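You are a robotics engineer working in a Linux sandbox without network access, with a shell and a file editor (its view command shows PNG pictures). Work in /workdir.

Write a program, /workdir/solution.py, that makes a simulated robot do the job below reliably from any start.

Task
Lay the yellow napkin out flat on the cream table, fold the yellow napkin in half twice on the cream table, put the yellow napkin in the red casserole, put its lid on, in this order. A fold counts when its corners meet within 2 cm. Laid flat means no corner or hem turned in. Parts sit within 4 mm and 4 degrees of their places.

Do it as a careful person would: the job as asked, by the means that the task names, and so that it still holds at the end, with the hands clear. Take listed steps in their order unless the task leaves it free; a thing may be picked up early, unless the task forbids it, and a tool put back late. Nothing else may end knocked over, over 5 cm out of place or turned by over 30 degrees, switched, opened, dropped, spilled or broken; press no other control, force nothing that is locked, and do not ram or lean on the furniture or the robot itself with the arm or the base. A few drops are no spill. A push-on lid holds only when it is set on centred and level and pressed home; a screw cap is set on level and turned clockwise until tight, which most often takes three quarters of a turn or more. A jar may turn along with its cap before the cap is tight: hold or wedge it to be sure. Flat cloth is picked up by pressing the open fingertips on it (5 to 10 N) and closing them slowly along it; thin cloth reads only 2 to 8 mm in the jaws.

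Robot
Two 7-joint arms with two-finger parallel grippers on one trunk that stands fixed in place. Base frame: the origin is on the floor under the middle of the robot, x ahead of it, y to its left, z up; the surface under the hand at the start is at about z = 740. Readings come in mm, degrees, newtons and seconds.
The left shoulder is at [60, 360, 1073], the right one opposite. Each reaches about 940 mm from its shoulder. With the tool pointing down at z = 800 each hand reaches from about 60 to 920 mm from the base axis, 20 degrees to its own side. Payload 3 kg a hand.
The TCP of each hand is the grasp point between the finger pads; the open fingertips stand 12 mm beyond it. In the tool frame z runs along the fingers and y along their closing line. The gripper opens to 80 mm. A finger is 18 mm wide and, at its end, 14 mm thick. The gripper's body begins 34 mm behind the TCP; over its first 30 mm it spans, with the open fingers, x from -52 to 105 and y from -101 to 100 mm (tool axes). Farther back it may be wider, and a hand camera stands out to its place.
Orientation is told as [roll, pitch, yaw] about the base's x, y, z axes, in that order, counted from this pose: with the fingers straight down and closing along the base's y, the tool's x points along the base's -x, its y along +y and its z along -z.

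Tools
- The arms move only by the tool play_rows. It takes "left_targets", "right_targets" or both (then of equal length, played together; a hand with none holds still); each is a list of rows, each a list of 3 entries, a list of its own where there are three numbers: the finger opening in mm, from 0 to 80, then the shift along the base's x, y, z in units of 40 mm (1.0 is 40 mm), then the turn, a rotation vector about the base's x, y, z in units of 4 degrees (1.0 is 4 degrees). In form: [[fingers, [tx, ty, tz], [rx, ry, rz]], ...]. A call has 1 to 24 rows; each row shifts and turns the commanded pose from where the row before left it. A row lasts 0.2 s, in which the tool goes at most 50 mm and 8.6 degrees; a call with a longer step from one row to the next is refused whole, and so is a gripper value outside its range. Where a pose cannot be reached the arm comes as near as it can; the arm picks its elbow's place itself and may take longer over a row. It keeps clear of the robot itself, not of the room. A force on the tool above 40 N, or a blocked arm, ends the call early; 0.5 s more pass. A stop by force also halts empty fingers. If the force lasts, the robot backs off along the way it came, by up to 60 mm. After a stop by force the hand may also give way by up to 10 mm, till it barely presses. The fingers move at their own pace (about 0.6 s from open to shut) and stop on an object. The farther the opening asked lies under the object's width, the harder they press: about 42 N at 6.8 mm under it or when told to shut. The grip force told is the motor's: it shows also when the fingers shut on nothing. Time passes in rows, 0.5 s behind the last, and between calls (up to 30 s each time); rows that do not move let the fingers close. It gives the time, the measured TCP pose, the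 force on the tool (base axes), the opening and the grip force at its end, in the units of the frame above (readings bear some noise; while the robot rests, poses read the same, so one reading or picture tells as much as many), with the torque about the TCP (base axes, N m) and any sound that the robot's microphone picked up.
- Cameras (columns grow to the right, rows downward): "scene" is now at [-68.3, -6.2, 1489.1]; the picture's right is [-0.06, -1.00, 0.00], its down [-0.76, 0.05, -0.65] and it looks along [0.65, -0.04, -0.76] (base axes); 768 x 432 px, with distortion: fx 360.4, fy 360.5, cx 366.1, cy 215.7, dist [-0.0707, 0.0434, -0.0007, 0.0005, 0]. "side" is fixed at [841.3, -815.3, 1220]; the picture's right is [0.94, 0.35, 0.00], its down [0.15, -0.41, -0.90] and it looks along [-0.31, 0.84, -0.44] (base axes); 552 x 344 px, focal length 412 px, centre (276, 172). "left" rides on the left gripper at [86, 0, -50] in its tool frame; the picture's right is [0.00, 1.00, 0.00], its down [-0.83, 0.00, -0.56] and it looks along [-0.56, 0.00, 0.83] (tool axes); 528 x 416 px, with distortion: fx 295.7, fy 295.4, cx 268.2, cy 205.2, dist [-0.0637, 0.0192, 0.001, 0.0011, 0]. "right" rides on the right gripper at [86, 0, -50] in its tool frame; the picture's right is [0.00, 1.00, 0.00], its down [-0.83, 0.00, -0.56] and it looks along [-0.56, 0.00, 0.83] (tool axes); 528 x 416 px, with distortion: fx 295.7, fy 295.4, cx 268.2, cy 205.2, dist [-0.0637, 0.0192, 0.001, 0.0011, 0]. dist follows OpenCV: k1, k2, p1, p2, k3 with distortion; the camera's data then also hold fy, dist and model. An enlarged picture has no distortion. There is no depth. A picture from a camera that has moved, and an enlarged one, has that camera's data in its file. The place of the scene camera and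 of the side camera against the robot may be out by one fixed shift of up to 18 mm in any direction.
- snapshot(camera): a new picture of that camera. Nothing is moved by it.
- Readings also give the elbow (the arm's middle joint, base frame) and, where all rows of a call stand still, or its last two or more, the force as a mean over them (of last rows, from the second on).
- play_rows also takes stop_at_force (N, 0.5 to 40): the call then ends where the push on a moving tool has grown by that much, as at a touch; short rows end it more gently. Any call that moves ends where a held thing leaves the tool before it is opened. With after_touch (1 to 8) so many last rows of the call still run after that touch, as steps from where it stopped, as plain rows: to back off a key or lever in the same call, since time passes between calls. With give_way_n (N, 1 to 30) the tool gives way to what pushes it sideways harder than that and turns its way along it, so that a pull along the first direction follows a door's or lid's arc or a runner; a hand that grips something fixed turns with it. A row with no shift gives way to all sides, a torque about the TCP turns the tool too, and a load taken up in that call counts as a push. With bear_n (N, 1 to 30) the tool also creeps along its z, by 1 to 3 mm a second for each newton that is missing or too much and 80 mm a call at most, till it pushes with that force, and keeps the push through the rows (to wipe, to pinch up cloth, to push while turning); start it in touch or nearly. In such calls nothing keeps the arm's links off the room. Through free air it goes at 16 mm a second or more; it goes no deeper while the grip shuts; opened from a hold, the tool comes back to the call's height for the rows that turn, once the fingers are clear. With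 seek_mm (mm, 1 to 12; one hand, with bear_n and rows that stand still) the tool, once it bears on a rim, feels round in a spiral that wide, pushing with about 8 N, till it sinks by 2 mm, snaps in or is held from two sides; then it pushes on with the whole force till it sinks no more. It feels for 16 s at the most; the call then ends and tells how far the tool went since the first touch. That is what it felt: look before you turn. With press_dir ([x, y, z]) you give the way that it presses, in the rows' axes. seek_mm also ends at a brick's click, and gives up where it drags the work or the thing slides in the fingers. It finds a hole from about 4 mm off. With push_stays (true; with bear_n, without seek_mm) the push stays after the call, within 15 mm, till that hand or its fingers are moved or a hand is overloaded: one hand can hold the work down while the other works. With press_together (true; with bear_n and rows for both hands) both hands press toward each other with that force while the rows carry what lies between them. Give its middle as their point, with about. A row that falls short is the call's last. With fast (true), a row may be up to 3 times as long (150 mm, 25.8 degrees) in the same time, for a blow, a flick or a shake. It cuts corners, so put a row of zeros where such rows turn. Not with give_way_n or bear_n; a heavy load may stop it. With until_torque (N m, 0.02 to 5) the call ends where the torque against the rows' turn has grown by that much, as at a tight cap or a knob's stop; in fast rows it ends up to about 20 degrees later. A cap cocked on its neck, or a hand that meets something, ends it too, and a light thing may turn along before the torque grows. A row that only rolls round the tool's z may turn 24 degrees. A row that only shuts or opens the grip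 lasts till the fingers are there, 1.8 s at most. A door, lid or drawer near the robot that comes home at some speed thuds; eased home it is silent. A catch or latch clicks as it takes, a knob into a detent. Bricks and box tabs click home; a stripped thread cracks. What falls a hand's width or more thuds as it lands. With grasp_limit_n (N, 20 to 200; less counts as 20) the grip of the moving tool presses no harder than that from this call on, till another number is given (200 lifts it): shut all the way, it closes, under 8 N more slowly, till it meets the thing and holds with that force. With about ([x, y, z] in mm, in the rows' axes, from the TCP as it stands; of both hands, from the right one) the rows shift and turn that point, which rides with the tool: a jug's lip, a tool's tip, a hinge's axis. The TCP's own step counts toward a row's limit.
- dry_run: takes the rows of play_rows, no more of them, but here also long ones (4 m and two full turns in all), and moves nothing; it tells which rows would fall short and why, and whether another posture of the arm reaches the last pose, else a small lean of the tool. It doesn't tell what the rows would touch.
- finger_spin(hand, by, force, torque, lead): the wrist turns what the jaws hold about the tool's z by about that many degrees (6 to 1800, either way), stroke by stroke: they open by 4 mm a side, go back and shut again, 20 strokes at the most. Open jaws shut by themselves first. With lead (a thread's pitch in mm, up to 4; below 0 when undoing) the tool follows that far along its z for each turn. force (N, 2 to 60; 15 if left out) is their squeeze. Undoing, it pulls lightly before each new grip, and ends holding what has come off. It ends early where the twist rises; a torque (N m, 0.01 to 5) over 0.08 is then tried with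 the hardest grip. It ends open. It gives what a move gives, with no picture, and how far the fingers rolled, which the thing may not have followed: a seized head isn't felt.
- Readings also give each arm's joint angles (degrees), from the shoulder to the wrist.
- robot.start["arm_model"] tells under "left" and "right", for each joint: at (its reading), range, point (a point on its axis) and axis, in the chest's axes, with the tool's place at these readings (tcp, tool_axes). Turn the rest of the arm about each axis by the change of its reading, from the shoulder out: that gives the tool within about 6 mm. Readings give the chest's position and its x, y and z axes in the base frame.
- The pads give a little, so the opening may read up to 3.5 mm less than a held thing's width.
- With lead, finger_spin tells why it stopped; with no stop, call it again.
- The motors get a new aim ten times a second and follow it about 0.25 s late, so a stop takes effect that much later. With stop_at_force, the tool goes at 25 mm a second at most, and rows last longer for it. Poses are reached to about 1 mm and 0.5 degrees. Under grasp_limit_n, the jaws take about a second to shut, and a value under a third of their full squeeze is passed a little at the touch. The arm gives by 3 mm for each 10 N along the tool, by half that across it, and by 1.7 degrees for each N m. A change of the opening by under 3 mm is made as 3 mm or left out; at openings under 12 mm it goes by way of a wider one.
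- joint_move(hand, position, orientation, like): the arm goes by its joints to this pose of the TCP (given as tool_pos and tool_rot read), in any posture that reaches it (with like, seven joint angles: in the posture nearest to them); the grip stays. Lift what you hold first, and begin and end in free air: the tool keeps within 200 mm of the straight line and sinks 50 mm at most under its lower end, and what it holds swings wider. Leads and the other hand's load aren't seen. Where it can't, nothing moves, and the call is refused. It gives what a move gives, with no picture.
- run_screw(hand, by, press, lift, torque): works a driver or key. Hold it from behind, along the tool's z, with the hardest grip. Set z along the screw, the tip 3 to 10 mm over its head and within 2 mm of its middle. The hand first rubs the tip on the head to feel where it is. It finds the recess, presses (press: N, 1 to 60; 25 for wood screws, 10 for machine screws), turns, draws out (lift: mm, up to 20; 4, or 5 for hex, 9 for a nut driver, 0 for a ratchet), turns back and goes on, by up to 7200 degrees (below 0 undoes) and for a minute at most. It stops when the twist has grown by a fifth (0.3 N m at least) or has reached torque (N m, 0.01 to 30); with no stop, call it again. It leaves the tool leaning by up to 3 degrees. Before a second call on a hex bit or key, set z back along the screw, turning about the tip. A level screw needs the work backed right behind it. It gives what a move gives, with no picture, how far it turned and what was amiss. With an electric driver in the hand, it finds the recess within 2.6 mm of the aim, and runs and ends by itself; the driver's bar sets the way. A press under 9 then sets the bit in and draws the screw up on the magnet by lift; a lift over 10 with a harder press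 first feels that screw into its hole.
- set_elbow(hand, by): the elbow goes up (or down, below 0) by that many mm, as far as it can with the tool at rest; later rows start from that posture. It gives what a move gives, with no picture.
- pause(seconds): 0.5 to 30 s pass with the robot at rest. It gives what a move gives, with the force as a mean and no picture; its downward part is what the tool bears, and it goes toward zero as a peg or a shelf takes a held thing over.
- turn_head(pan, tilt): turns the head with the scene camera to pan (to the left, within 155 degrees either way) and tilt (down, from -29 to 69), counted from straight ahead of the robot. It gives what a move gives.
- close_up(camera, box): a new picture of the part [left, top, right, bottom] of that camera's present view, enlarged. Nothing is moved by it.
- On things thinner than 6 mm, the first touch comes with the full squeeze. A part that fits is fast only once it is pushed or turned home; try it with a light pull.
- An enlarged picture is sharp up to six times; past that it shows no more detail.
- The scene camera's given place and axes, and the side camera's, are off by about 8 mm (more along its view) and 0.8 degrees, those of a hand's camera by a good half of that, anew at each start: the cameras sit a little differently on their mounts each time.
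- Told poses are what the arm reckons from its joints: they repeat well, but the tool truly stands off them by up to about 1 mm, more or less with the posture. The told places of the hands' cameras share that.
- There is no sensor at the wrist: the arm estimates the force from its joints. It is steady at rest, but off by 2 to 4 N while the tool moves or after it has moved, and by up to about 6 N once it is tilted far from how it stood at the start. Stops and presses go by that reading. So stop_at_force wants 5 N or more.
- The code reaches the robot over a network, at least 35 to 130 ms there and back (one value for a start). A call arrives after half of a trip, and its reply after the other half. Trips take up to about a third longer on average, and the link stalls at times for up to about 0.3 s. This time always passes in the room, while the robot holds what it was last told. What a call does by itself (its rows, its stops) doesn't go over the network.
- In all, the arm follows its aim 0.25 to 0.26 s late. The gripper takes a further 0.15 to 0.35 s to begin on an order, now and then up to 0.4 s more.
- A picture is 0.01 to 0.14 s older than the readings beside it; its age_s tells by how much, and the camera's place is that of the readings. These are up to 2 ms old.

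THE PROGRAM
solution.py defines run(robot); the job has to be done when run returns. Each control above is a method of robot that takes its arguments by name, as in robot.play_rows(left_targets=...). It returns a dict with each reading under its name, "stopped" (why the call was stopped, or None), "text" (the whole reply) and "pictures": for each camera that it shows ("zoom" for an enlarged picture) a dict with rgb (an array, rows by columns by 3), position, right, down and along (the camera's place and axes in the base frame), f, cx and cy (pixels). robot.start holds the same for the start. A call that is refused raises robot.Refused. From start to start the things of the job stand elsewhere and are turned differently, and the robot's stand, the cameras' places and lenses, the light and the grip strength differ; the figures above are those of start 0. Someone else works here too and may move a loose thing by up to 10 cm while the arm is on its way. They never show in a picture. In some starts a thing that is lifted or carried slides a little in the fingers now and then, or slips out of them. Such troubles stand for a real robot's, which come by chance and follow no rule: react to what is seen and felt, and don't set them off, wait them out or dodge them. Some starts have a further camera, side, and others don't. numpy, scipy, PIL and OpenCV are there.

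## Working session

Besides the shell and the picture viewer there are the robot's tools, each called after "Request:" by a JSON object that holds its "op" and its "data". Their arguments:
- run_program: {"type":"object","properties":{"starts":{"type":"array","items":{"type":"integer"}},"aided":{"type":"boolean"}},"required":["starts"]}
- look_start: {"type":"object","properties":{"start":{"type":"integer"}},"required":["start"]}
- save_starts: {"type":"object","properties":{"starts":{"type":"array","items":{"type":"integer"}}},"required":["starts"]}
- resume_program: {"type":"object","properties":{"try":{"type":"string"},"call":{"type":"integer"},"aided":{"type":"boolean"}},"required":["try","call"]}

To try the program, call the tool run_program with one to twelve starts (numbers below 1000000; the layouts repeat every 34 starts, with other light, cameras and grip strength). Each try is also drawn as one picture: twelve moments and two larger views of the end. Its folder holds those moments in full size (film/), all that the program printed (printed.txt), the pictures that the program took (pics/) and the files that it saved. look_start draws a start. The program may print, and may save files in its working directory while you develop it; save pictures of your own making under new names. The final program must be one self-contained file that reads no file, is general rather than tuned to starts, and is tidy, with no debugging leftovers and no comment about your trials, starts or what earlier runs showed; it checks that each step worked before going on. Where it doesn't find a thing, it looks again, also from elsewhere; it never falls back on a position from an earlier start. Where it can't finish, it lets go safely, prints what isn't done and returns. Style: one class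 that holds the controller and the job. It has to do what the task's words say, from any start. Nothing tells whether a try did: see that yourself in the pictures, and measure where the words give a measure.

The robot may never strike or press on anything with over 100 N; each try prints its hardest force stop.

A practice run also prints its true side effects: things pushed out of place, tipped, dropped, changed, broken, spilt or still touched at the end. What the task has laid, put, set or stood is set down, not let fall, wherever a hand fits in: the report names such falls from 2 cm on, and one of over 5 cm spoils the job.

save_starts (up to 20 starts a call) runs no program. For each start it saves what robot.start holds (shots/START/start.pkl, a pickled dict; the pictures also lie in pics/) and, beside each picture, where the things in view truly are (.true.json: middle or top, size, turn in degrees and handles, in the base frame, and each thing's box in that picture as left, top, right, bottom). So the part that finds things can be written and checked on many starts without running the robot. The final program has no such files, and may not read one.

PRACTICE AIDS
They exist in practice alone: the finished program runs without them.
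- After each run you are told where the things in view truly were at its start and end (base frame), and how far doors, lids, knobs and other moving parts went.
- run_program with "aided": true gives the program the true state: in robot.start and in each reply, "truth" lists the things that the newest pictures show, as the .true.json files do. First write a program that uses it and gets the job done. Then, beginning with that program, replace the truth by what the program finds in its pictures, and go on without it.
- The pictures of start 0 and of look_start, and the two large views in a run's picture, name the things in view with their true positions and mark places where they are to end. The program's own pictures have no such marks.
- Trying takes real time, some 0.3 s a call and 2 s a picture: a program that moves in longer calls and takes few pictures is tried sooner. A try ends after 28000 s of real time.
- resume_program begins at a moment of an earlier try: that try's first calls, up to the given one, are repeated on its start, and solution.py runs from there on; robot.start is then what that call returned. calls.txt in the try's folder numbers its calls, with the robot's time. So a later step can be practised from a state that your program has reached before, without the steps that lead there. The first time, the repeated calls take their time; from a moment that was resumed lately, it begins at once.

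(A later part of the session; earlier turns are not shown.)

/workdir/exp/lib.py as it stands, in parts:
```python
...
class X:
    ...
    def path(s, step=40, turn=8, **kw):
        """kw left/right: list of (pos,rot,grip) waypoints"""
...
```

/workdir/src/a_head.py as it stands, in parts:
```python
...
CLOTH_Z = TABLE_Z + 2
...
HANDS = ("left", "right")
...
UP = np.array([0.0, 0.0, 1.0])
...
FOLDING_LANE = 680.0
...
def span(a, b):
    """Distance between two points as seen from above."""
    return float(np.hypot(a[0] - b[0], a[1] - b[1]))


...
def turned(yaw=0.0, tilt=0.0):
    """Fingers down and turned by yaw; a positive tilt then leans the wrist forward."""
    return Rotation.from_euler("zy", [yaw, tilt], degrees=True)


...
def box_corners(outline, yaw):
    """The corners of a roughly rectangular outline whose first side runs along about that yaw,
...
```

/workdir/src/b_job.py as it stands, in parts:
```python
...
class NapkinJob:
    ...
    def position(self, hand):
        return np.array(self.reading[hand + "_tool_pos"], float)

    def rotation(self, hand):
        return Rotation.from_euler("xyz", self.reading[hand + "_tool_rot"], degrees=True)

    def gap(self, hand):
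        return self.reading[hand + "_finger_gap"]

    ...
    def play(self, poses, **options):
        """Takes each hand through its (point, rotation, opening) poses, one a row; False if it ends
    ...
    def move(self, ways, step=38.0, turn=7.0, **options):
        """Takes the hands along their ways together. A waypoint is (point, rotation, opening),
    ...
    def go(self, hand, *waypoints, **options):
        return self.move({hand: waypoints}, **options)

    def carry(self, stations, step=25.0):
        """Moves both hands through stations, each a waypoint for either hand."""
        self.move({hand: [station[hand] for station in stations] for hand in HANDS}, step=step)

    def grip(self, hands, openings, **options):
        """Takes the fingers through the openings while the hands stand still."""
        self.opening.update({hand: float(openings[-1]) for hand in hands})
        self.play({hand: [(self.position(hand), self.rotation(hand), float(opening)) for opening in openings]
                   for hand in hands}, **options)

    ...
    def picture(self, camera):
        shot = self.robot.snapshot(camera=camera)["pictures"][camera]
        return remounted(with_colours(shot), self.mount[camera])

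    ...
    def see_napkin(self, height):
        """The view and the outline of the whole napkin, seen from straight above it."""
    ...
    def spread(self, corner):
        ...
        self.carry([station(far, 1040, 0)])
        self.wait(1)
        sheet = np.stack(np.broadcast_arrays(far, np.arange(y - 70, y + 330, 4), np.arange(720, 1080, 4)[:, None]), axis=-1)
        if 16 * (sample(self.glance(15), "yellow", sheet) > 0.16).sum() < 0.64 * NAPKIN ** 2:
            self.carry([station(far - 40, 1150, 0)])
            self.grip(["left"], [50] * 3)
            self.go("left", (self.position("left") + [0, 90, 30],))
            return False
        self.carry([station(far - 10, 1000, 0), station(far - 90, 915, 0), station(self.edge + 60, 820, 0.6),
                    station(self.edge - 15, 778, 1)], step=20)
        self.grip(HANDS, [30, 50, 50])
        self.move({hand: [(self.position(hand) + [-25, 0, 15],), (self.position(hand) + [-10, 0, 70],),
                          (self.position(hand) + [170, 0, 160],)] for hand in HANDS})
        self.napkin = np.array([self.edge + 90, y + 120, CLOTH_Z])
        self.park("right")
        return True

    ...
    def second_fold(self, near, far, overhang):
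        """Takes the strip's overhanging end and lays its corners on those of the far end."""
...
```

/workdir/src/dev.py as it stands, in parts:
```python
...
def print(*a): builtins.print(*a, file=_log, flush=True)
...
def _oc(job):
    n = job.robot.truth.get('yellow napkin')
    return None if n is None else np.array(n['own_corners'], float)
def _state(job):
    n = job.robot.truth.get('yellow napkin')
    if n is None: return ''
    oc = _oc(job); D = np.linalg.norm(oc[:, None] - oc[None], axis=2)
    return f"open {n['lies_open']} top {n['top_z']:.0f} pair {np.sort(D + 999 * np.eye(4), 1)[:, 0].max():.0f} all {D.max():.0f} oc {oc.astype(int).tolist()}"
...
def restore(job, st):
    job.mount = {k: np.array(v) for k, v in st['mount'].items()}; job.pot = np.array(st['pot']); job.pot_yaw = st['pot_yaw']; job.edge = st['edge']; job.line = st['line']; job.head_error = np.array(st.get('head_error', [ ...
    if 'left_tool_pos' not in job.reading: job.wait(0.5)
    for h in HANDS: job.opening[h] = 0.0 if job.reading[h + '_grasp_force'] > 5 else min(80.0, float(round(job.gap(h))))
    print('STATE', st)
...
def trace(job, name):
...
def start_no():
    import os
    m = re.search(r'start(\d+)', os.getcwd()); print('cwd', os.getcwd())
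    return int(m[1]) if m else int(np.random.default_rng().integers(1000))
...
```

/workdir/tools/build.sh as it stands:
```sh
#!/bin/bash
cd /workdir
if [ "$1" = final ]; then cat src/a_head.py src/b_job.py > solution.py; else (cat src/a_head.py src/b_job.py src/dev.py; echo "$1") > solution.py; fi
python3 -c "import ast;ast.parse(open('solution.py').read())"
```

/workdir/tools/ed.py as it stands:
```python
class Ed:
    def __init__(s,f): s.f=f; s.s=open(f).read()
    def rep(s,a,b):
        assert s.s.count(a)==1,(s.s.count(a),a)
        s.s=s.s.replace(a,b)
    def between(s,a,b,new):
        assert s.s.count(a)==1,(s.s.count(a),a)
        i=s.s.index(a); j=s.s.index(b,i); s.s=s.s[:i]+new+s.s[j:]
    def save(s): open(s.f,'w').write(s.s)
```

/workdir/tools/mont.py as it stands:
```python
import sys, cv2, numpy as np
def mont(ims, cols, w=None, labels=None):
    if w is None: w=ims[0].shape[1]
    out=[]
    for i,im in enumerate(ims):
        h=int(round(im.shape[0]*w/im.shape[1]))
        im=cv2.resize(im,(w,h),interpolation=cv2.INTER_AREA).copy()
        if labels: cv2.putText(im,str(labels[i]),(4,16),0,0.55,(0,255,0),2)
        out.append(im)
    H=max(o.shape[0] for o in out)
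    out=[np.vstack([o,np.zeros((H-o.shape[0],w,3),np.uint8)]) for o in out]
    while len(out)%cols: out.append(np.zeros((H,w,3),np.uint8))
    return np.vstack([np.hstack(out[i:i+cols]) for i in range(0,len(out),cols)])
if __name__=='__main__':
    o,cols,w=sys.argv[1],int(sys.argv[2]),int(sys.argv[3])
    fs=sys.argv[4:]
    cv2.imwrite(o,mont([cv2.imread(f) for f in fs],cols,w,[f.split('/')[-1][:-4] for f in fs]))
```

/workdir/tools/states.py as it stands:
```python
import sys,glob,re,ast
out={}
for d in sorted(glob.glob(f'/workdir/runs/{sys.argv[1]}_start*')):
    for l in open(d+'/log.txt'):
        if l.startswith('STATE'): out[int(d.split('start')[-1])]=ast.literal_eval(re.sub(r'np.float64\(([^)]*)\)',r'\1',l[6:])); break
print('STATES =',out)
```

View /workdir/view/m0.png

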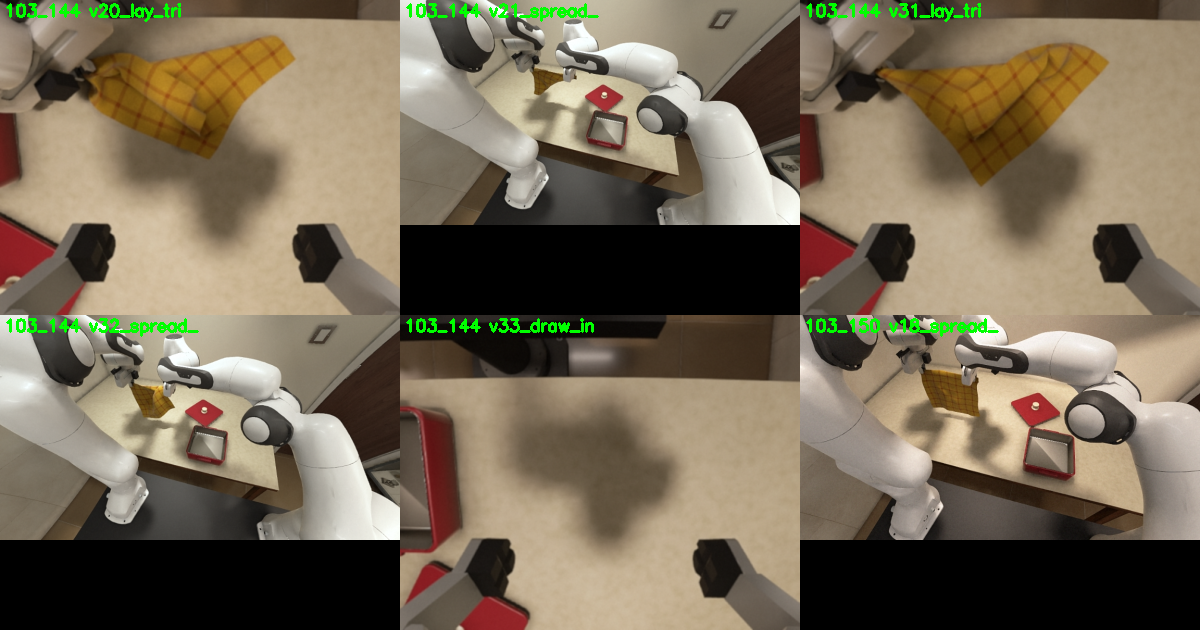

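```bash
cd /workdir; python3 tools/hang.py $(ls runs/09[3-7]*/v*_spread_scene.pkl runs/10*/v*_spread_scene.pkl) 2>&1 | sort -k3,3n | cut -c1-150
```

```text
094_start107 21 0.29 [0, 0, 0, 44, 58, 76, 90, 120, 146, 198, 210] False [] [29, 42, 43, 239]
103_start154 62 0.29 [0, 0, 0, 34, 56, 84, 110, 154, 200, 226, 62] False  1.0  [7, 8, 6, 236]
103_start144 21 0.3 [24, 0, 0, 0, 70, 78, 98, 116, 140, 164, 190] False [] [-28, 31, 34, 194]
095_start106 26 0.31 [0, 0, 0, 16, 56, 94, 136, 172, 210, 256, 286] False [] [34, 269, 16, 17]
103_start140 52 0.34 [14, 0, 0, 0, 50, 66, 78, 122, 154, 186, 212] False  0.99 [17, -1, 246, 27]
095_start113 41 0.37 [0, 0, 0, 0, 68, 98, 124, 150, 174, 192, 210] False  1.0  [-11, 30, 246, -1]
095_start115 40 0.38 [0, 0, 0, 78, 100, 126, 154, 186, 224, 258, 214] False  1.0  [31, 32, 38, 247]
093_start123 18 0.48 [30, 144, 178, 198, 208, 216, 224, 230, 230, 66, 0] False  1.0  [22, 18, 143, 251]
093_start123 26 0.51 [44, 168, 192, 206, 212, 218, 226, 234, 242, 66, 0] False  1.0  [19, 13, 148, 251]
093_start119 35 0.57 [0, 152, 174, 206, 222, 228, 238, 246, 246, 168, 58] False  0.84 [27, 11, 173, 254]
093_start125 27 0.6 [194, 204, 216, 226, 234, 236, 240, 250, 260, 120, 40] True [] [29, 65, 161, 245]
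093_start119 55 0.62 [0, 180, 228, 234, 238, 238, 238, 238, 232, 242, 252] True  0.84 [257, 33, -16, 212]
093_start122 18 0.65 [230, 236, 238, 240, 240, 236, 228, 220, 216, 0, 0] True  1.0  [30, 16, 255, 250]
095_start114 27 0.65 [272, 286, 290, 294, 294, 286, 286, 278, 52, 0, 0] True  0.93 [15, 32, 230, 250]
100_start141 39 0.65 [0, 218, 220, 218, 224, 228, 234, 232, 240, 258, 262] True  0.99 [27, 182, 252, 30]
103_start144 32 0.65 [0, 144, 160, 190, 220, 250, 268, 274, 278, 280, 288] True [] [31, -7, 126, 255]
095_start114 37 0.67 [200, 206, 216, 226, 234, 238, 244, 248, 254, 260, 248] True  1.0  [254, 217, 4, 20]
095_start105 82 0.68 [232, 236, 246, 254, 258, 258, 262, 258, 254, 244, 142] True  1.0  [254, 29, -4, 232]
095_start116 39 0.68 [14, 264, 266, 276, 278, 274, 284, 294, 282, 282, 38] True  1.0  [16, 20, 269, 252]
103_start153 19 0.69 [212, 212, 208, 206, 206, 214, 218, 214, 214, 170, 94] True  1.0  [250, 32, 30, 253]
103_start154 67 0.69 [0, 256, 254, 262, 268, 272, 278, 280, 274, 268, 68] True  1.0  [26, 9, 229, 251]
093_start123 37 0.7 [194, 212, 226, 234, 242, 248, 252, 254, 258, 252, 44] True  1.0  [29, -6, 209, 249]
097_start130 18 0.7 [208, 212, 212, 204, 208, 208, 210, 212, 206, 210, 212] True  1.0  [252, 31, 30, 254]
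103_start154 43 0.72 [0, 144, 236, 258, 262, 274, 278, 282, 292, 304, 310] True  1.0  [16, 25, 299, 252]
094_start103 21 0.73 [240, 244, 252, 256, 260, 262, 258, 250, 242, 256, 260] True  1.0  [27, 27, 211, 256]
094_start108 18 0.73 [228, 214, 218, 224, 232, 230, 222, 220, 226, 234, 0] True  1.0  [251, 33, 29, 256]
094_start109 18 0.73 [242, 236, 236, 240, 246, 248, 250, 246, 246, 254, 260] True  1.0  [250, 30, 29, 256]
095_start102 27 0.73 [242, 240, 256, 262, 266, 250, 250, 258, 262, 258, 250] True  1.0  [29, 32, 254, 250]
095_start113 46 0.73 [0, 0, 228, 232, 244, 256, 264, 270, 266, 256, 198] True  1.0  [-13, 252, 246, 18]
103_start151 18 0.73 [244, 244, 238, 234, 236, 238, 242, 238, 232, 238, 242] True  1.0  [252, 32, 29, 254]
095_start116 18 0.74 [236, 238, 234, 234, 232, 234, 238, 238, 234, 234, 242] True  1.0  [250, 33, 15, 256]
103_start140 57 0.74 [14, 216, 224, 232, 244, 252, 256, 260, 260, 262, 264] True  0.99 [17, 243, 254, 27]
094_start105 18 0.75 [242, 236, 234, 230, 242, 246, 252, 248, 244, 254, 260] True  1.0  [253, 33, 29, 256]
094_start110 18 0.75 [230, 232, 230, 232, 230, 228, 232, 238, 232, 228, 230] True  1.0  [251, 31, 32, 255]
095_start118 38 0.75 [204, 228, 242, 246, 252, 254, 254, 252, 252, 252, 252] True  0.98 [30, 253, 220, 3]
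100_start143 18 0.75 [240, 240, 242, 236, 236, 240, 238, 240, 246, 248, 0] True  1.0  [250, 32, 27, 255]
100_start148 18 0.75 [244, 244, 246, 248, 240, 236, 244, 246, 244, 242, 238] True  1.0  [248, 31, 29, 253]
103_start150 18 0.75 [236, 236, 230, 228, 230, 228, 230, 216, 218, 226, 220] True  1.0  [253, 32, 28, 253]
094_start102 18 0.76 [254, 244, 238, 240, 244, 242, 242, 242, 234, 230, 200] True  1.0  [254, 33, 30, 252]
094_start112 19 0.76 [230, 228, 230, 228, 226, 232, 236, 234, 234, 232, 140] True  1.0  [249, 32, 28, 255]
097_start127 38 0.76 [266, 266, 270, 276, 274, 262, 262, 262, 264, 258, 148] True  1.0  [250, 33, 30, 252]
100_start139 18 0.76 [50, 252, 250, 240, 240, 248, 248, 254, 256, 240, 238] True  1.0  [251, 33, 30, 255]
100_start142 18 0.76 [242, 238, 234, 246, 242, 248, 252, 252, 238, 238, 244] True  1.0  [253, 31, 29, 252]
103_start138 18 0.76 [110, 216, 212, 212, 224, 218, 214, 208, 192, 200, 210] True  1.0  [253, 32, 28, 252]
103_start154 18 0.76 [238, 242, 238, 234, 234, 232, 236, 236, 230, 234, 242] True  1.0  [249, 31, 28, 257]
094_start101 18 0.77 [248, 250, 246, 250, 258, 258, 256, 252, 254, 258, 270] True  1.0  [254, 32, 29, 254]
094_start104 18 0.77 [12, 238, 240, 236, 230, 230, 234, 236, 230, 224, 226] True  1.0  [253, 33, 28, 253]
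095_start102 18 0.77 [242, 242, 240, 242, 244, 240, 244, 240, 238, 244, 244] True  1.0  [251, 32, 30, 254]
095_start103 18 0.77 [58, 248, 248, 244, 250, 254, 252, 256, 252, 252, 258] True  1.0  [249, 33, 29, 256]
097_start137 18 0.77 [48, 242, 246, 248, 250, 248, 244, 248, 250, 250, 254] True  1.0  [252, 33, 28, 253]
100_start138 18 0.77 [208, 218, 218, 214, 210, 214, 212, 214, 214, 206, 210] True  1.0  [252, 32, 28, 251]
100_start144 18 0.77 [36, 258, 262, 260, 256, 258, 260, 266, 264, 262, 266] True  1.0  [251, 31, 27, 255]
100_start145 18 0.77 [256, 256, 252, 256, 248, 248, 252, 254, 238, 246, 256] True  1.0  [253, 33, 30, 254]
103_start152 18 0.77 [66, 270, 274, 270, 268, 268, 270, 276, 280, 270, 278] True  1.0  [249, 32, 23, 255]
094_start106 18 0.78 [30, 242, 240, 236, 234, 244, 248, 248, 236, 232, 234] True  1.0  [251, 32, 33, 253]
095_start103 32 0.78 [266, 272, 266, 260, 260, 258, 258, 256, 252, 252, 252] True  1.0  [262, 21, 15, 251]
095_start114 18 0.78 [246, 246, 244, 246, 248, 250, 252, 246, 242, 252, 260] True  1.0  [250, 32, 29, 254]
100_start141 64 0.78 [28, 244, 236, 280, 296, 288, 282, 274, 276, 272, 270] True  1.0  [29, 30, 256, 238]
103_start142 18 0.78 [240, 240, 240, 254, 252, 256, 242, 246, 248, 242, 246] True  1.0  [251, 31, 28, 253]
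103_start155 18 0.78 [262, 260, 258, 262, 264, 260, 262, 264, 266, 270, 276] True  1.0  [251, 32, 27, 257]
094_start111 35 0.79 [232, 232, 236, 238, 238, 240, 236, 234, 236, 240, 246] True  1.0  [234, 16, 21, 250]
095_start104 18 0.79 [12, 240, 240, 238, 236, 236, 234, 238, 240, 234, 228] True  1.0  [251, 32, 29, 253]
095_start117 27 0.79 [50, 240, 250, 274, 298, 304, 304, 300, 298, 292, 292] True  1.0  [250, 23, 18, 254]
100_start146 18 0.79 [248, 248, 252, 252, 244, 242, 246, 246, 246, 250, 254] True  1.0  [250, 32, 27, 255]
095_start104 60 0.8 [0, 0, 268, 268, 256, 260, 256, 250, 248, 236, 236] True  1.0  [262, 2, 27, 253]
095_start113 18 0.8 [0, 238, 242, 236, 238, 238, 236, 236, 234, 224, 230] True  1.0  [251, 33, 26, 252]
103_start140 42 0.8 [240, 234, 236, 246, 248, 250, 244, 246, 242, 242, 246] True  1.0  [249, 30, 28, 254]
095_start101 18 0.81 [272, 268, 262, 260, 266, 268, 264, 258, 256, 262, 268] True  1.0  [252, 33, 29, 253]
103_start132 18 0.81 [270, 274, 272, 270, 266, 268, 274, 280, 274, 268, 276] True  1.0  [250, 32, 29, 256]
093_start120 18 0.82 [176, 270, 282, 282, 280, 282, 290, 290, 288, 294, 302] True  1.0  [18, 15, 273, 250]
100_start140 18 0.82 [236, 244, 246, 240, 238, 238, 236, 240, 238, 236, 240] True  1.0  [249, 32, 27, 255]
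103_start140 18 0.82 [242, 240, 242, 246, 250, 250, 246, 244, 240, 244, 250] True  1.0  [252, 33, 28, 251]
103_start140 33 0.82 [0, 128, 218, 308, 306, 300, 306, 312, 318, 318, 318] True  0.94 [18, 25, 298, 230]
103_start141 18 0.82 [46, 256, 256, 258, 258, 262, 256, 258, 256, 252, 254] True  1.0  [252, 32, 28, 255]
093_start124 18 0.83 [0, 312, 314, 318, 318, 318, 318, 318, 318, 318, 294] True  1.0  [21, 21, 276, 247]
095_start115 18 0.83 [250, 264, 264, 278, 282, 286, 280, 282, 282, 272, 278] True  1.0  [248, 31, 30, 255]
095_start115 52 0.83 [122, 264, 260, 272, 280, 290, 292, 294, 290, 288, 286] True  1.0  [248, 29, 32, 252]
097_start135 18 0.83 [268, 270, 268, 260, 262, 270, 274, 276, 270, 264, 274] True  1.0  [249, 31, 29, 256]
100_start147 18 0.83 [278, 278, 280, 278, 270, 272, 274, 276, 272, 270, 276] True  1.0  [249, 32, 30, 254]
103_start140 67 0.83 [0, 238, 244, 264, 272, 266, 274, 266, 244, 250, 256] True  1.0  [28, 27, 255, 250]
097_start129 18 0.84 [286, 286, 284, 284, 284, 284, 282, 286, 284, 276, 284] True  1.0  [252, 32, 29, 254]
097_start132 18 0.84 [278, 276, 270, 268, 266, 272, 276, 278, 278, 278, 276] True  1.0  [250, 31, 28, 256]
100_start141 18 0.84 [50, 266, 262, 252, 252, 258, 260, 260, 254, 250, 256] True  1.0  [253, 33, 28, 254]
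095_start101 43 0.85 [286, 288, 290, 280, 286, 282, 280, 278, 280, 286, 294] True  1.0  [273, -19, 29, 252]
095_start115 31 0.86 [268, 266, 280, 296, 296, 308, 312, 300, 296, 302, 296] True  1.0  [14, 27, 256, 252]
100_start149 18 0.86 [38, 270, 268, 258, 264, 270, 282, 278, 268, 258, 262] True  0.99 [249, 33, 29, 253]
103_start141 39 0.86 [234, 240, 242, 244, 248, 252, 252, 254, 254, 256, 256] True  1.0  [253, -11, 13, 256]
```

```bash
cd /workdir; python3 tools/states.py 103 > exp/states103.py; grep -h "pic.*draw_in" runs/10[03]*/log.txt | sed 's/.*oc //' | head -30; cat > exp/fall.py <<'E'
def show(job, tag):
    job.picture('scene'); print('   ', tag, job.position('left'), job.position('right'), job.gap('left'), job.gap('right'))
def DEV(s):
    restore(s, STATES[start_no()])
    y, far = s.line, max(540.0, s.edge + 260); width = span(s.position('left'), s.position('right'))
    def station(x, z, lean):
        aside = Rotation.from_euler("x", -30 * lean, degrees=True)
        return {"left": ([x, y + width, z], aside * turned(-90, 20 * lean)), "right": ([x, y, z], turned(90, 30 * lean))}
    s.carry([station(far - 10, 1000, 0), station(far - 90, 915, 0), station(s.edge + 60, 820, 0.6), station(s.edge - 15, 778, 1)], step=20)
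    show(s, 'laid'); s.picture('left'); s.picture('right')
    s.grip(HANDS, [30, 50, 50]); show(s, 'open'); s.picture('left'); s.picture('right')
    for d in ([-25, 0, 15], [15, 0, 55], [180, 0, 90]):
        s.move({h: [(s.position(h) + d,)] for h in HANDS}); show(s, 'away')
E
tools/build.sh "$(cat exp/states103.py exp/fall.py)"
```

```text
[[430, 261, 741], [248, 264, 629], [234, 551, 639], [439, 550, 741]]
[[429, 261, 741], [243, 255, 629], [239, 539, 631], [434, 549, 741]]
[[428, 244, 741], [244, 265, 631], [234, 547, 653], [456, 532, 741]]
[[431, 259, 741], [250, 255, 630], [238, 537, 632], [434, 549, 741]]
[[239, 287, 567], [361, 228, 741], [431, 516, 741], [245, 564, 636]]
[[238, 264, 640], [228, 550, 645], [446, 559, 743], [437, 264, 741]]
[[427, 256, 741], [243, 260, 628], [232, 550, 643], [441, 545, 741]]
[[429, 253, 741], [246, 253, 630], [234, 539, 634], [437, 544, 741]]
[[432, 236, 741], [240, 263, 633], [233, 544, 660], [460, 525, 741]]
[[433, 250, 741], [246, 251, 630], [240, 535, 631], [435, 542, 741]]
[[429, 267, 741], [248, 262, 629], [244, 547, 632], [436, 555, 741]]
[[421, 258, 741], [237, 274, 625], [225, 554, 641], [440, 549, 741]]
[[428, 254, 741], [245, 255, 630], [233, 539, 637], [438, 543, 741]]
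[[479, 260, 741], [294, 257, 629], [292, 538, 632], [484, 550, 741]]
[[430, 256, 741], [247, 256, 630], [232, 535, 632], [435, 546, 741]]
[[430, 248, 741], [244, 254, 628], [232, 546, 647], [444, 539, 741]]
[[429, 254, 741], [247, 259, 629], [231, 547, 638], [436, 544, 741]]
[[208, 515, 641], [237, 255, 703], [494, 319, 741], [408, 562, 742]]
[[427, 257, 741], [248, 279, 629], [238, 558, 636], [438, 552, 743]]
[[230, 269, 631], [435, 270, 748], [447, 564, 741], [240, 556, 647]]
[[236, 261, 641], [238, 550, 643], [443, 562, 741], [443, 265, 741]]
[[428, 245, 741], [246, 265, 631], [237, 545, 651], [454, 530, 741]]
[[457, 270, 741], [236, 269, 653], [233, 551, 646], [446, 570, 741]]
[[427, 257, 741], [241, 262, 629], [230, 548, 640], [439, 548, 741]]
[[133, 578, 1], [251, 452, 6], [233, 316, 1], [363, 539, 1]]
[[431, 250, 741], [245, 254, 629], [234, 542, 638], [440, 542, 741]]
[[431, 256, 741], [248, 254, 630], [241, 538, 632], [436, 545, 741]]
[[430, 281, 741], [245, 297, 630], [249, 578, 651], [452, 568, 741]]
[[429, 261, 741], [244, 261, 629], [242, 542, 631], [436, 550, 741]]
[[427, 242, 741], [244, 268, 631], [235, 552, 658], [459, 529, 741]]
```

Request:
{"op": "resume_program", "data": {"try": "103_start144", "call": 146, "aided": true}}

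```text
start 144: the program ran to its end; ended at 278 s after 14 calls; force stops 0; side effects: chapati cloth on the floor; picture: runs/104_start144/film.png
truly, at the start (base frame, mm): yellow napkin middle [687.0, -239.0, 746.0], its own corners [[611.0, -233.0, 741.0], [502.0, -316.0, 742.0], [705.0, -179.0, 743.0], [886.0, -194.0, 750.0]], 54% lying open; cream table top [647.0, 395.0, 740.0], turned -90.0 degrees; hot box top [415.0, 30.0, 748.0], turned -90.0 degrees; red casserole lid middle [722.0, 110.0, 763.0], turned -121.0 degrees; red casserole middle [415.0, 30.0, 775.0], turned -90.0 degrees
truly, at the end (base frame, mm): yellow napkin middle [284.0, 478.0, 8.0], its own corners [[162.0, 611.0, 1.0], [237.0, 393.0, 1.0], [279.0, 368.0, 15.0], [365.0, 589.0, 1.0]], 51% lying open; cream table top [647.0, 395.0, 740.0], turned -90.0 degrees; hot box top [415.0, 30.0, 748.0], turned -90.0 degrees; red casserole lid middle [722.0, 110.0, 763.0], turned -121.0 degrees; red casserole middle [415.0, 30.0, 775.0], turned -90.0 degrees
```

```bash
cd /workdir; cut -c1-200 runs/104_start144/log.txt | grep -v STATE; python3 tools/pv.py 3 0 runs/104_start144/v0*.pkl
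```

```text
cwd /workdir/runs/104_start144
  pic 1 call 2 show open 0.54 top 795 pair 181 all 302 oc [[245, 545, 743], [244, 258, 784], [292, 247, 741], [417, 488, 741]]
    laid [238.8 536.5 778.4] [239.7 274.5 777.7] 2.4 1.9
  pic 2 call 3 DEV open 0.54 top 795 pair 181 all 302 oc [[245, 545, 743], [244, 258, 784], [292, 247, 741], [417, 488, 741]]
  pic 3 call 4 DEV open 0.54 top 795 pair 181 all 302 oc [[245, 545, 743], [244, 258, 784], [292, 247, 741], [417, 488, 741]]
  pic 4 call 6 show open 0.27 top 206 pair 231 all 313 oc [[162, 594, 1], [238, 393, 1], [268, 312, 87], [282, 552, 194]]
    open [238.9 536.5 778.4] [239.7 274.3 777.4] 50.4 49.9
  pic 5 call 7 DEV open 0.37 top 131 pair 189 all 290 oc [[165, 610, 5], [238, 393, 1], [276, 344, 40], [317, 575, 111]]
  pic 6 call 8 DEV open 0.46 top 70 pair 189 all 269 oc [[162, 609, 1], [237, 393, 1], [274, 365, 22], [348, 586, 24]]
  pic 7 call 10 show open 0.51 top 35 pair 204 all 270 oc [[162, 611, 1], [237, 393, 1], [279, 368, 15], [365, 589, 1]]
    away [213.5 537.2 793.2] [213.6 274.3 792.6] 50.4 49.9
  pic 8 call 12 show open 0.51 top 35 pair 204 all 270 oc [[162, 611, 1], [237, 393, 1], [279, 368, 15], [365, 589, 1]]
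    away [228.8 537.  847.8] [229.5 274.  847.9] 50.4 49.9
  pic 9 call 14 show open 0.51 top 35 pair 204 all 270 oc [[162, 611, 1], [237, 393, 1], [279, 368, 15], [365, 589, 1]]
    away [409.1 536.1 937.8] [409.1 274.7 938.1] 50.4 49.9
```

View /workdir/view/m0.png

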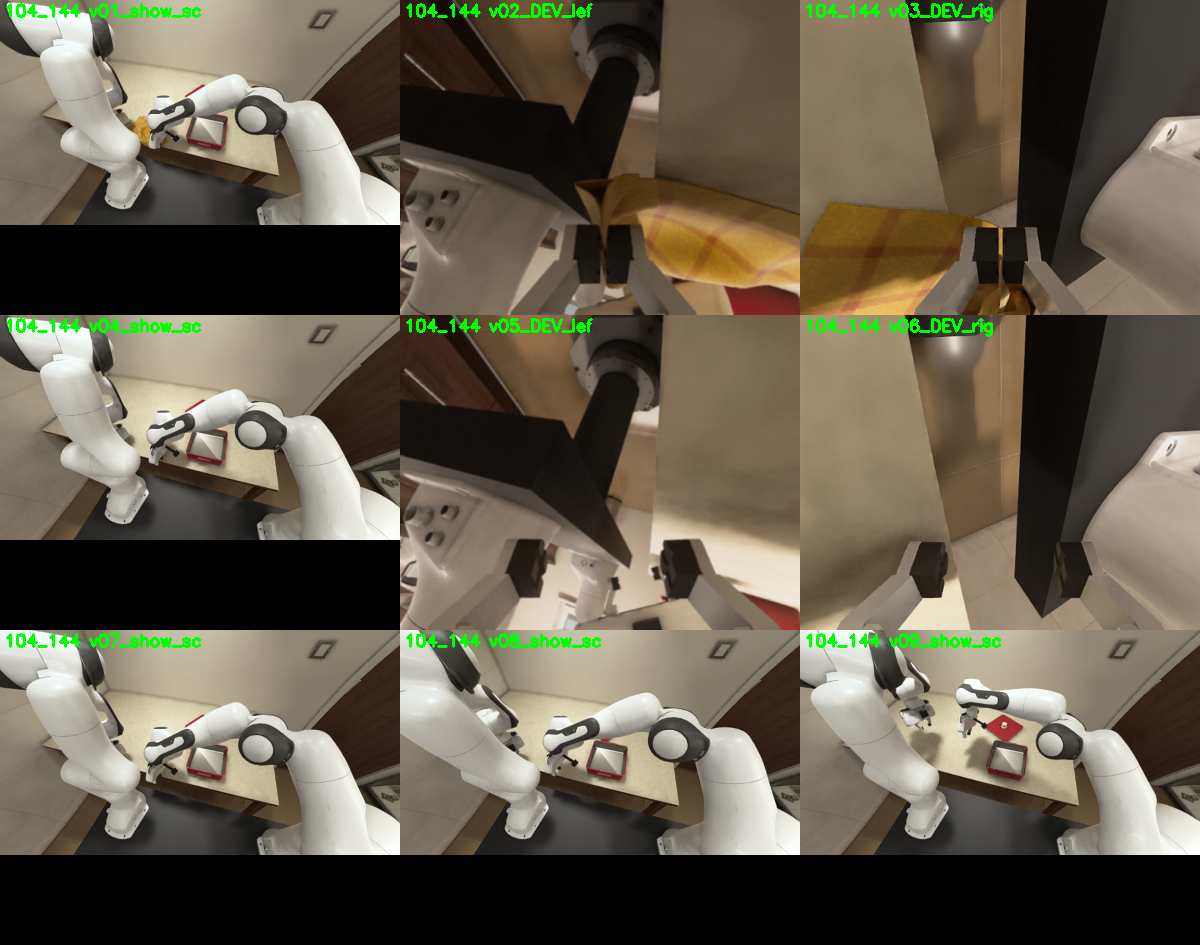

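```bash
cd /workdir; grep -h "pic.*spread" runs/103_start150/log.txt runs/103_start152/log.txt | cut -c1-60; grep -A4 "pic 27" runs/093_start125/log.txt | cut -c1-200; cat > exp/fall.py <<'E'
def show(job, tag):
    job.robot.snapshot(camera='scene'); print('   ', tag, _state(job))
def fall(s, x, z=778):
    restore(s, STATES[start_no()])
    y, far = s.line, max(540.0, s.edge + 260); width = span(s.position('left'), s.position('right'))
    def station(x, z, lean):
        aside = Rotation.from_euler("x", -30 * lean, degrees=True)
        return {"left": ([x, y + width, z], aside * turned(-90, 20 * lean)), "right": ([x, y, z], turned(90, 30 * lean))}
    s.carry([station(far - 10, 1000, 0), station(far - 90, 915, 0), station(s.edge + 75 + x, 820, 0.6), station(s.edge + x, z, 1)], step=20)
    show(s, 'laid')
    s.grip(HANDS, [30, 50, 50]); show(s, 'open')
    for d in ([-25, 0, 15], [15, 0, 55], [180, 0, 90]):
        s.move({h: [(s.position(h) + d,)] for h in HANDS}); show(s, 'away')
E
tools/build.sh "$(cat exp/states103.py exp/fall.py)
def DEV(job): fall(job, -15)"
```

```text
  pic 18 call 70 spread open 0.09 top 1047 pair 225 all 365 
  pic 18 call 70 spread open 0.09 top 1049 pair 232 all 362 
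  pic 27 call 111 spread open 0.17 top 1057 pair 232 all 307 oc [[544, 562, 1011], [556, 287, 975], [585, 288, 879], [525, 480, 795]]
spread 115 199 True  q [-10, 5, -23, 133, 14, 77, -136] [-12, -28, -5, 148, -3, 59, -16]
  pic 28 call 117 draw_in open 0.47 top 47 pair 190 all 333 oc [[249, 599, 1], [206, 415, 6], [198, 270, 17], [392, 453, 1]]
FAIL draw_in 148 246 RuntimeError('the napkin is nowhere to be seen')
Starting over with the napkin: the napkin is nowhere to be seen
```

Request:
{"op": "resume_program", "data": {"try": "103_start150", "call": 70, "aided": true}}

```text
start 150: the program ran to its end; ended at 135 s after 10 calls; force stops 0; side effects: none; picture: runs/105_start150/film.png
truly, at the start (base frame, mm): yellow napkin middle [658.0, -376.0, 746.0], its own corners [[583.0, -369.0, 741.0], [479.0, -465.0, 742.0], [668.0, -311.0, 745.0], [856.0, -323.0, 750.0]], 54% lying open; cream table top [648.0, 245.0, 740.0], turned -90.0 degrees; hot box top [415.0, -120.0, 748.0], turned -90.0 degrees; red casserole lid middle [731.0, -25.0, 763.0], turned 42.0 degrees; red casserole middle [415.0, -120.0, 775.0], turned -90.0 degrees
truly, at the end (base frame, mm): yellow napkin middle [307.0, 399.0, 718.0], its own corners [[431.0, 250.0, 741.0], [246.0, 253.0, 629.0], [233.0, 542.0, 640.0], [441.0, 541.0, 741.0]], 68% lying open; cream table top [648.0, 245.0, 740.0], turned -90.0 degrees; hot box top [415.0, -120.0, 748.0], turned -90.0 degrees; red casserole lid middle [731.0, -25.0, 763.0], turned 42.0 degrees; red casserole middle [415.0, -120.0, 775.0], turned -90.0 degrees
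```

```bash
cd /workdir; cut -c1-200 runs/105_start150/log.txt | grep -v STATE; tools/build.sh "$(cat exp/states103.py exp/fall.py)
def DEV(job): fall(job, 20)"
```

```text
cwd /workdir/runs/105_start150
    laid open 0.75 top 788 pair 209 all 359 oc [[439, 250, 741], [236, 255, 747], [242, 533, 746], [451, 542, 741]]
    open open 0.65 top 746 pair 230 all 366 oc [[431, 250, 741], [253, 253, 629], [234, 542, 640], [441, 541, 741]]
    away open 0.68 top 745 pair 231 all 367 oc [[431, 250, 741], [246, 253, 629], [233, 542, 640], [441, 541, 741]]
    away open 0.68 top 745 pair 231 all 367 oc [[431, 250, 741], [246, 253, 629], [233, 542, 640], [441, 541, 741]]
    away open 0.68 top 745 pair 231 all 367 oc [[431, 250, 741], [246, 253, 629], [233, 542, 640], [441, 541, 741]]
```

Request:
{"op": "resume_program", "data": {"try": "103_start150", "call": 70, "aided": true}}

```text
start 150: the program ran to its end; ended at 134 s after 10 calls; force stops 0; side effects: none; picture: runs/106_start150/film.png
truly, at the start (base frame, mm): yellow napkin middle [658.0, -376.0, 746.0], its own corners [[583.0, -369.0, 741.0], [479.0, -465.0, 742.0], [668.0, -311.0, 745.0], [856.0, -323.0, 750.0]], 54% lying open; cream table top [648.0, 245.0, 740.0], turned -90.0 degrees; hot box top [415.0, -120.0, 748.0], turned -90.0 degrees; red casserole lid middle [731.0, -25.0, 763.0], turned 42.0 degrees; red casserole middle [415.0, -120.0, 775.0], turned -90.0 degrees
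truly, at the end (base frame, mm): yellow napkin middle [334.0, 400.0, 731.0], its own corners [[469.0, 250.0, 741.0], [243.0, 256.0, 669.0], [229.0, 545.0, 683.0], [481.0, 541.0, 741.0]], 80% lying open; cream table top [648.0, 245.0, 740.0], turned -90.0 degrees; hot box top [415.0, -120.0, 748.0], turned -90.0 degrees; red casserole lid middle [731.0, -25.0, 763.0], turned 42.0 degrees; red casserole middle [415.0, -120.0, 775.0], turned -90.0 degrees
```

Request:
{"op": "resume_program", "data": {"try": "103_start144", "call": 146, "aided": true}}

```text
start 144: the program ran to its end; ended at 279 s after 10 calls; force stops 0; side effects: none; picture: runs/107_start144/film.png
truly, at the start (base frame, mm): yellow napkin middle [687.0, -239.0, 746.0], its own corners [[611.0, -233.0, 741.0], [502.0, -316.0, 742.0], [705.0, -179.0, 743.0], [886.0, -194.0, 750.0]], 54% lying open; cream table top [647.0, 395.0, 740.0], turned -90.0 degrees; hot box top [415.0, 30.0, 748.0], turned -90.0 degrees; red casserole lid middle [722.0, 110.0, 763.0], turned -121.0 degrees; red casserole middle [415.0, 30.0, 775.0], turned -90.0 degrees
truly, at the end (base frame, mm): yellow napkin middle [311.0, 413.0, 748.0], its own corners [[272.0, 550.0, 741.0], [303.0, 301.0, 741.0], [334.0, 255.0, 741.0], [456.0, 496.0, 741.0]], 59% lying open; cream table top [647.0, 395.0, 740.0], turned -90.0 degrees; hot box top [415.0, 30.0, 748.0], turned -90.0 degrees; red casserole lid middle [722.0, 110.0, 763.0], turned -121.0 degrees; red casserole middle [415.0, 30.0, 775.0], turned -90.0 degrees
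```

```bash
cd /workdir; cut -c1-200 runs/10[67]_start*/log.txt | grep -v STATE
```

```text
cwd /workdir/runs/106_start150
    laid open 0.75 top 788 pair 208 all 359 oc [[474, 250, 741], [271, 254, 748], [277, 533, 745], [485, 542, 741]]
    open open 0.78 top 748 pair 247 all 377 oc [[469, 250, 741], [259, 258, 670], [241, 544, 681], [481, 541, 741]]
    away open 0.8 top 746 pair 261 all 386 oc [[469, 250, 741], [238, 256, 669], [227, 545, 683], [481, 541, 741]]
    away open 0.8 top 746 pair 259 all 385 oc [[469, 250, 741], [243, 256, 669], [229, 545, 683], [481, 541, 741]]
    away open 0.8 top 746 pair 259 all 385 oc [[469, 250, 741], [243, 256, 669], [229, 545, 683], [481, 541, 741]]
cwd /workdir/runs/107_start144
    laid open 0.53 top 793 pair 181 all 301 oc [[282, 546, 745], [278, 258, 784], [336, 255, 741], [456, 497, 741]]
    open open 0.59 top 785 pair 192 all 301 oc [[272, 550, 741], [303, 301, 741], [334, 255, 741], [456, 496, 741]]
    away open 0.59 top 785 pair 192 all 301 oc [[272, 550, 741], [303, 301, 741], [334, 255, 741], [456, 496, 741]]
    away open 0.59 top 785 pair 192 all 301 oc [[272, 550, 741], [303, 301, 741], [334, 255, 741], [456, 496, 741]]
    away open 0.59 top 785 pair 192 all 301 oc [[272, 550, 741], [303, 301, 741], [334, 255, 741], [456, 496, 741]]
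```

```bash
cd /workdir; python3 - <<'E'
import sys; sys.path.insert(0,'tools')
from ed import Ed
e=Ed('src/b_job.py')
e.rep('''station(self.edge + 60, 820, 0.6),
                    station(self.edge - 15, 778, 1)], step=20)''','''station(self.edge + 88, 820, 0.6),
                    station(self.edge + 14, 778, 1)], step=20)''')
e.save()
E
for s in 140 141 150; do grep -A1 "pic.*first_fold" runs/103_start$s/log.txt | head -2 | cut -c1-200; done
cat > exp/f2.py <<'E'
def peek(job, tag):
    job.robot.snapshot(camera='scene'); n = job.robot.truth['yellow napkin']; oc = _oc(job)
    print('  peek', tag, 'L', job.position('left').round(), round(job.gap('left'), 1), 'top', n['top_z'], oc.astype(int).tolist())
def DEV(s):
    restore(s, STATES[start_no()])
    s.napkin = np.array([s.edge + 125, FOLDING_LANE, CLOTH_Z])
    near, far, _, _ = box_corners(s.see_napkin(350)[1], 0)[0]
    trace(s, 'second_fold')
    s.second_fold(near, far, s.edge + 300 - far[0])
E
tools/build.sh "$(cat exp/states103.py exp/f2.py)"
```

```text
  pic 21 call 102 first_fold open 0.51 top 756 pair 7 all 298 oc [[359, 251, 741], [362, 256, 742], [365, 548, 747], [361, 549, 741]]
  box [[359, 250], [508, 255], [510, 560], [364, 553]] [149. 305. 147. 303.] 0.98
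  pic 21 call 102 first_fold open 0.52 top 756 pair 5 all 295 oc [[362, 253, 743], [364, 257, 743], [363, 547, 744], [359, 548, 741]]
  box [[360, 251], [508, 255], [508, 562], [361, 551]] [148. 307. 148. 300.] 0.984
  pic 21 call 102 first_fold open 0.52 top 756 pair 6 all 299 oc [[361, 249, 741], [362, 254, 742], [363, 545, 742], [358, 548, 741]]
  box [[360, 247], [508, 253], [511, 559], [362, 548]] [148. 306. 150. 301.] 0.971
```

Request:
{"op": "resume_program", "data": {"try": "103_start141", "call": 110, "aided": true}}

```text
start 141: the program ran to its end; ended at 252 s after 20 calls; force stops 0; side effects: none; picture: runs/108_start141/film.png
truly, at the start (base frame, mm): yellow napkin middle [658.0, -383.0, 745.0], its own corners [[579.0, -384.0, 741.0], [490.0, -491.0, 742.0], [665.0, -319.0, 743.0], [848.0, -306.0, 751.0]], 54% lying open; cream table top [647.0, 245.0, 740.0], turned -90.0 degrees; hot box top [415.0, -120.0, 748.0], turned -90.0 degrees; red casserole lid middle [789.0, -56.0, 763.0], turned 97.0 degrees; red casserole middle [415.0, -120.0, 775.0], turned -90.0 degrees
truly, at the end (base frame, mm): yellow napkin middle [444.0, 681.0, 743.0], its own corners [[517.0, 612.0, 741.0], [512.0, 614.0, 742.0], [513.0, 615.0, 742.0], [506.0, 608.0, 744.0]], 27% lying open; cream table top [647.0, 245.0, 740.0], turned -90.0 degrees; hot box top [415.0, -120.0, 748.0], turned -90.0 degrees; red casserole lid middle [789.0, -56.0, 763.0], turned 97.0 degrees
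```

Request:
{"op": "resume_program", "data": {"try": "103_start150", "call": 110, "aided": true}}

```text
start 150: the program ran to its end; ended at 251 s after 20 calls; force stops 0; side effects: none; picture: runs/109_start150/film.png
truly, at the start (base frame, mm): yellow napkin middle [658.0, -376.0, 746.0], its own corners [[583.0, -369.0, 741.0], [479.0, -465.0, 742.0], [668.0, -311.0, 745.0], [856.0, -323.0, 750.0]], 54% lying open; cream table top [648.0, 245.0, 740.0], turned -90.0 degrees; hot box top [415.0, -120.0, 748.0], turned -90.0 degrees; red casserole lid middle [731.0, -25.0, 763.0], turned 42.0 degrees; red casserole middle [415.0, -120.0, 775.0], turned -90.0 degrees
truly, at the end (base frame, mm): yellow napkin middle [449.0, 681.0, 743.0], its own corners [[521.0, 613.0, 741.0], [516.0, 614.0, 742.0], [518.0, 616.0, 742.0], [517.0, 609.0, 743.0]], 27% lying open; cream table top [648.0, 245.0, 740.0], turned -90.0 degrees; hot box top [415.0, -120.0, 748.0], turned -90.0 degrees; red casserole lid middle [731.0, -25.0, 763.0], turned 42.0 degrees
```

```bash
cd /workdir; cut -c1-200 runs/10[89]_start*/log.txt | grep -E "peek|box|pic"
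```

```text
  pic 1 call 2 DEV open 0.51 top 755 pair 7 all 291 oc [[517, 612, 743], [512, 614, 743], [227, 616, 725], [230, 611, 721]]
  box [[241, 614], [519, 612], [515, 760], [244, 762]] [278. 148. 271. 148.] 0.986
  peek second_fold L [243. 676. 731.] 79.9 top 755.0 [[517, 612, 743], [512, 614, 743], [227, 616, 725], [230, 611, 721]]
  peek second_fold L [240. 676. 772.] 55.9 top 755.0 [[517, 612, 743], [512, 614, 743], [222, 618, 736], [222, 616, 731]]
  peek second_fold L [232. 675. 746.] 2.6 top 756.0 [[517, 612, 743], [512, 614, 743], [222, 615, 740], [222, 615, 736]]
  peek second_fold L [474. 673. 773.] 2.4 top 783.0 [[517, 612, 743], [512, 614, 743], [490, 617, 778], [478, 612, 781]]
  peek second_fold L [474. 673. 772.] 70.3 top 761.0 [[517, 612, 741], [512, 614, 742], [513, 615, 742], [506, 608, 744]]
  peek second_fold L [473. 674. 832.] 70.3 top 761.0 [[517, 612, 741], [512, 614, 742], [513, 615, 742], [506, 608, 744]]
  peek second_fold L [504. 681. 939.] 79.9 top 761.0 [[517, 612, 741], [512, 614, 742], [513, 615, 742], [506, 608, 744]]
  pic 2 call 20 second_fold open 0.27 top 761 pair 9 all 12 oc [[517, 612, 741], [512, 614, 742], [513, 615, 742], [506, 608, 744]]
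  box [[370, 602], [518, 607], [520, 763], [367, 758]] [148. 155. 153. 156.] 0.96
  pic 1 call 2 DEV open 0.52 top 755 pair 7 all 291 oc [[521, 613, 741], [516, 614, 742], [230, 613, 727], [232, 608, 722]]
  box [[244, 610], [524, 612], [516, 760], [247, 759]] [280. 148. 269. 148.] 0.988
  peek second_fold L [244. 673. 732.] 80.0 top 755.0 [[521, 613, 741], [516, 614, 742], [230, 613, 727], [232, 608, 722]]
  peek second_fold L [243. 672. 772.] 56.0 top 757.0 [[521, 613, 741], [516, 614, 742], [226, 617, 735], [224, 614, 733]]
  peek second_fold L [234. 672. 746.] 2.2 top 755.0 [[521, 613, 741], [516, 615, 742], [223, 614, 740], [223, 612, 734]]
  peek second_fold L [482. 674. 773.] 2.2 top 785.0 [[521, 613, 741], [516, 615, 742], [490, 616, 781], [483, 613, 785]]
  peek second_fold L [482. 674. 772.] 70.4 top 762.0 [[521, 613, 741], [516, 614, 742], [518, 616, 742], [517, 609, 743]]
  peek second_fold L [482. 674. 832.] 70.4 top 762.0 [[521, 613, 741], [516, 614, 742], [518, 616, 742], [517, 609, 743]]
  peek second_fold L [510. 680. 939.] 80.0 top 762.0 [[521, 613, 741], [516, 614, 742], [518, 616, 742], [517, 609, 743]]
  pic 2 call 20 second_fold open 0.27 top 762 pair 5 all 7 oc [[521, 613, 741], [516, 614, 742], [518, 616, 742], [517, 609, 743]]
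  box [[375, 601], [522, 610], [531, 761], [374, 757]] [147. 152. 157. 156.] 0.977
```

```bash
cd /workdir; tail -24 runs/108_start141/calls.txt | tr '\n' ';'; cat > exp/f3.py <<'E'
def peek(job, tag):
    job.robot.snapshot(camera='scene'); n = job.robot.truth['yellow napkin']; oc = _oc(job)
    print('  peek', tag, 'L', job.position('left').round(), round(job.gap('left'), 1), 'top', n['top_z'], (oc - [*oc[0][:2], 740]).astype(int).tolist(), 'D', int(np.linalg.norm(oc[:, None] - oc[None], axis=2).max()))
def rel(s, tag, rows, pre=None):
    restore(s, STATES[start_no()])
    if pre: s.go('left', (s.position('left') + pre,), step=6)
    p, r = s.position('left'), s.rotation('left')
    s.opening['left'] = rows[-1][0]
    s.play({'left': [(p + [dx, 0, dz], r, float(g)) for g, dx, dz in rows]})
    s.go('left', (s.position('left') + 60 * UP,), step=15); peek(s, tag)
E
tools/build.sh "$(cat exp/states103.py exp/f3.py)
def DEV(s): rel(s, 'fast', [(70,0,0)]*4)"
```

```text
107 218.6 s play_rows;108 219.6 s play_rows;109 223.6 s play_rows;110 223.7 s snapshot;111 224.6 s play_rows;112 224.7 s snapshot;113 230.1 s play_rows;114 232.0 s play_rows;115 232.0 s snapshot;116 233.8 s play_rows;117 233.8 s snapshot;118 236.0 s play_rows;119 236.0 s snapshot;120 241.6 s play_rows;121 242.8 s play_rows;122 242.8 s snapshot;123 245.0 s play_rows;124 245.0 s snapshot;125 246.4 s play_rows;126 246.4 s snapshot;127 247.9 s pause;128 251.7 s play_rows;129 251.8 s snapshot;130 251.8 s snapshot;
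```

Request:
{"op": "resume_program", "data": {"try": "108_start141", "call": 122, "aided": true}}

```text
start 141: the program ran to its end; ended at 246 s after 3 calls; force stops 0; side effects: none; picture: runs/110_start141/film.png
truly, at the start (base frame, mm): yellow napkin middle [658.0, -383.0, 745.0], its own corners [[579.0, -384.0, 741.0], [490.0, -491.0, 742.0], [665.0, -319.0, 743.0], [848.0, -306.0, 751.0]], 54% lying open; cream table top [647.0, 245.0, 740.0], turned -90.0 degrees; hot box top [415.0, -120.0, 748.0], turned -90.0 degrees; red casserole lid middle [789.0, -56.0, 763.0], turned 97.0 degrees; red casserole middle [415.0, -120.0, 775.0], turned -90.0 degrees
truly, at the end (base frame, mm): yellow napkin middle [444.0, 681.0, 743.0], its own corners [[517.0, 612.0, 741.0], [512.0, 614.0, 742.0], [513.0, 615.0, 742.0], [506.0, 608.0, 744.0]], 27% lying open; cream table top [647.0, 245.0, 740.0], turned -90.0 degrees; hot box top [415.0, -120.0, 748.0], turned -90.0 degrees; red casserole lid middle [789.0, -56.0, 763.0], turned 97.0 degrees
```

```bash
cd /workdir; tools/build.sh "$(cat exp/states103.py exp/f3.py)
def DEV(s): rel(s, 'slow', [(g,0,0) for g in (8,14,20,26,32,40,50,60,70,70)])"
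```

```text
(no output)
```

Request:
{"op": "resume_program", "data": {"try": "108_start141", "call": 122, "aided": true}}

```text
start 141: the program ran to its end; ended at 248 s after 3 calls; force stops 0; side effects: none; picture: runs/111_start141/film.png
truly, at the start (base frame, mm): yellow napkin middle [658.0, -383.0, 745.0], its own corners [[579.0, -384.0, 741.0], [490.0, -491.0, 742.0], [665.0, -319.0, 743.0], [848.0, -306.0, 751.0]], 54% lying open; cream table top [647.0, 245.0, 740.0], turned -90.0 degrees; hot box top [415.0, -120.0, 748.0], turned -90.0 degrees; red casserole lid middle [789.0, -56.0, 763.0], turned 97.0 degrees; red casserole middle [415.0, -120.0, 775.0], turned -90.0 degrees
truly, at the end (base frame, mm): yellow napkin middle [444.0, 681.0, 743.0], its own corners [[517.0, 612.0, 741.0], [512.0, 614.0, 742.0], [513.0, 615.0, 742.0], [506.0, 607.0, 744.0]], 27% lying open; cream table top [647.0, 245.0, 740.0], turned -90.0 degrees; hot box top [415.0, -120.0, 748.0], turned -90.0 degrees; red casserole lid middle [789.0, -56.0, 763.0], turned 97.0 degrees
```

```bash
cd /workdir; tools/build.sh "$(cat exp/states103.py exp/f3.py)
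def DEV(s): rel(s, 'V1', [(g,g/2-1,0) for g in (12,20,28,36,44,52,60,60)])"
```

```text
(no output)
```

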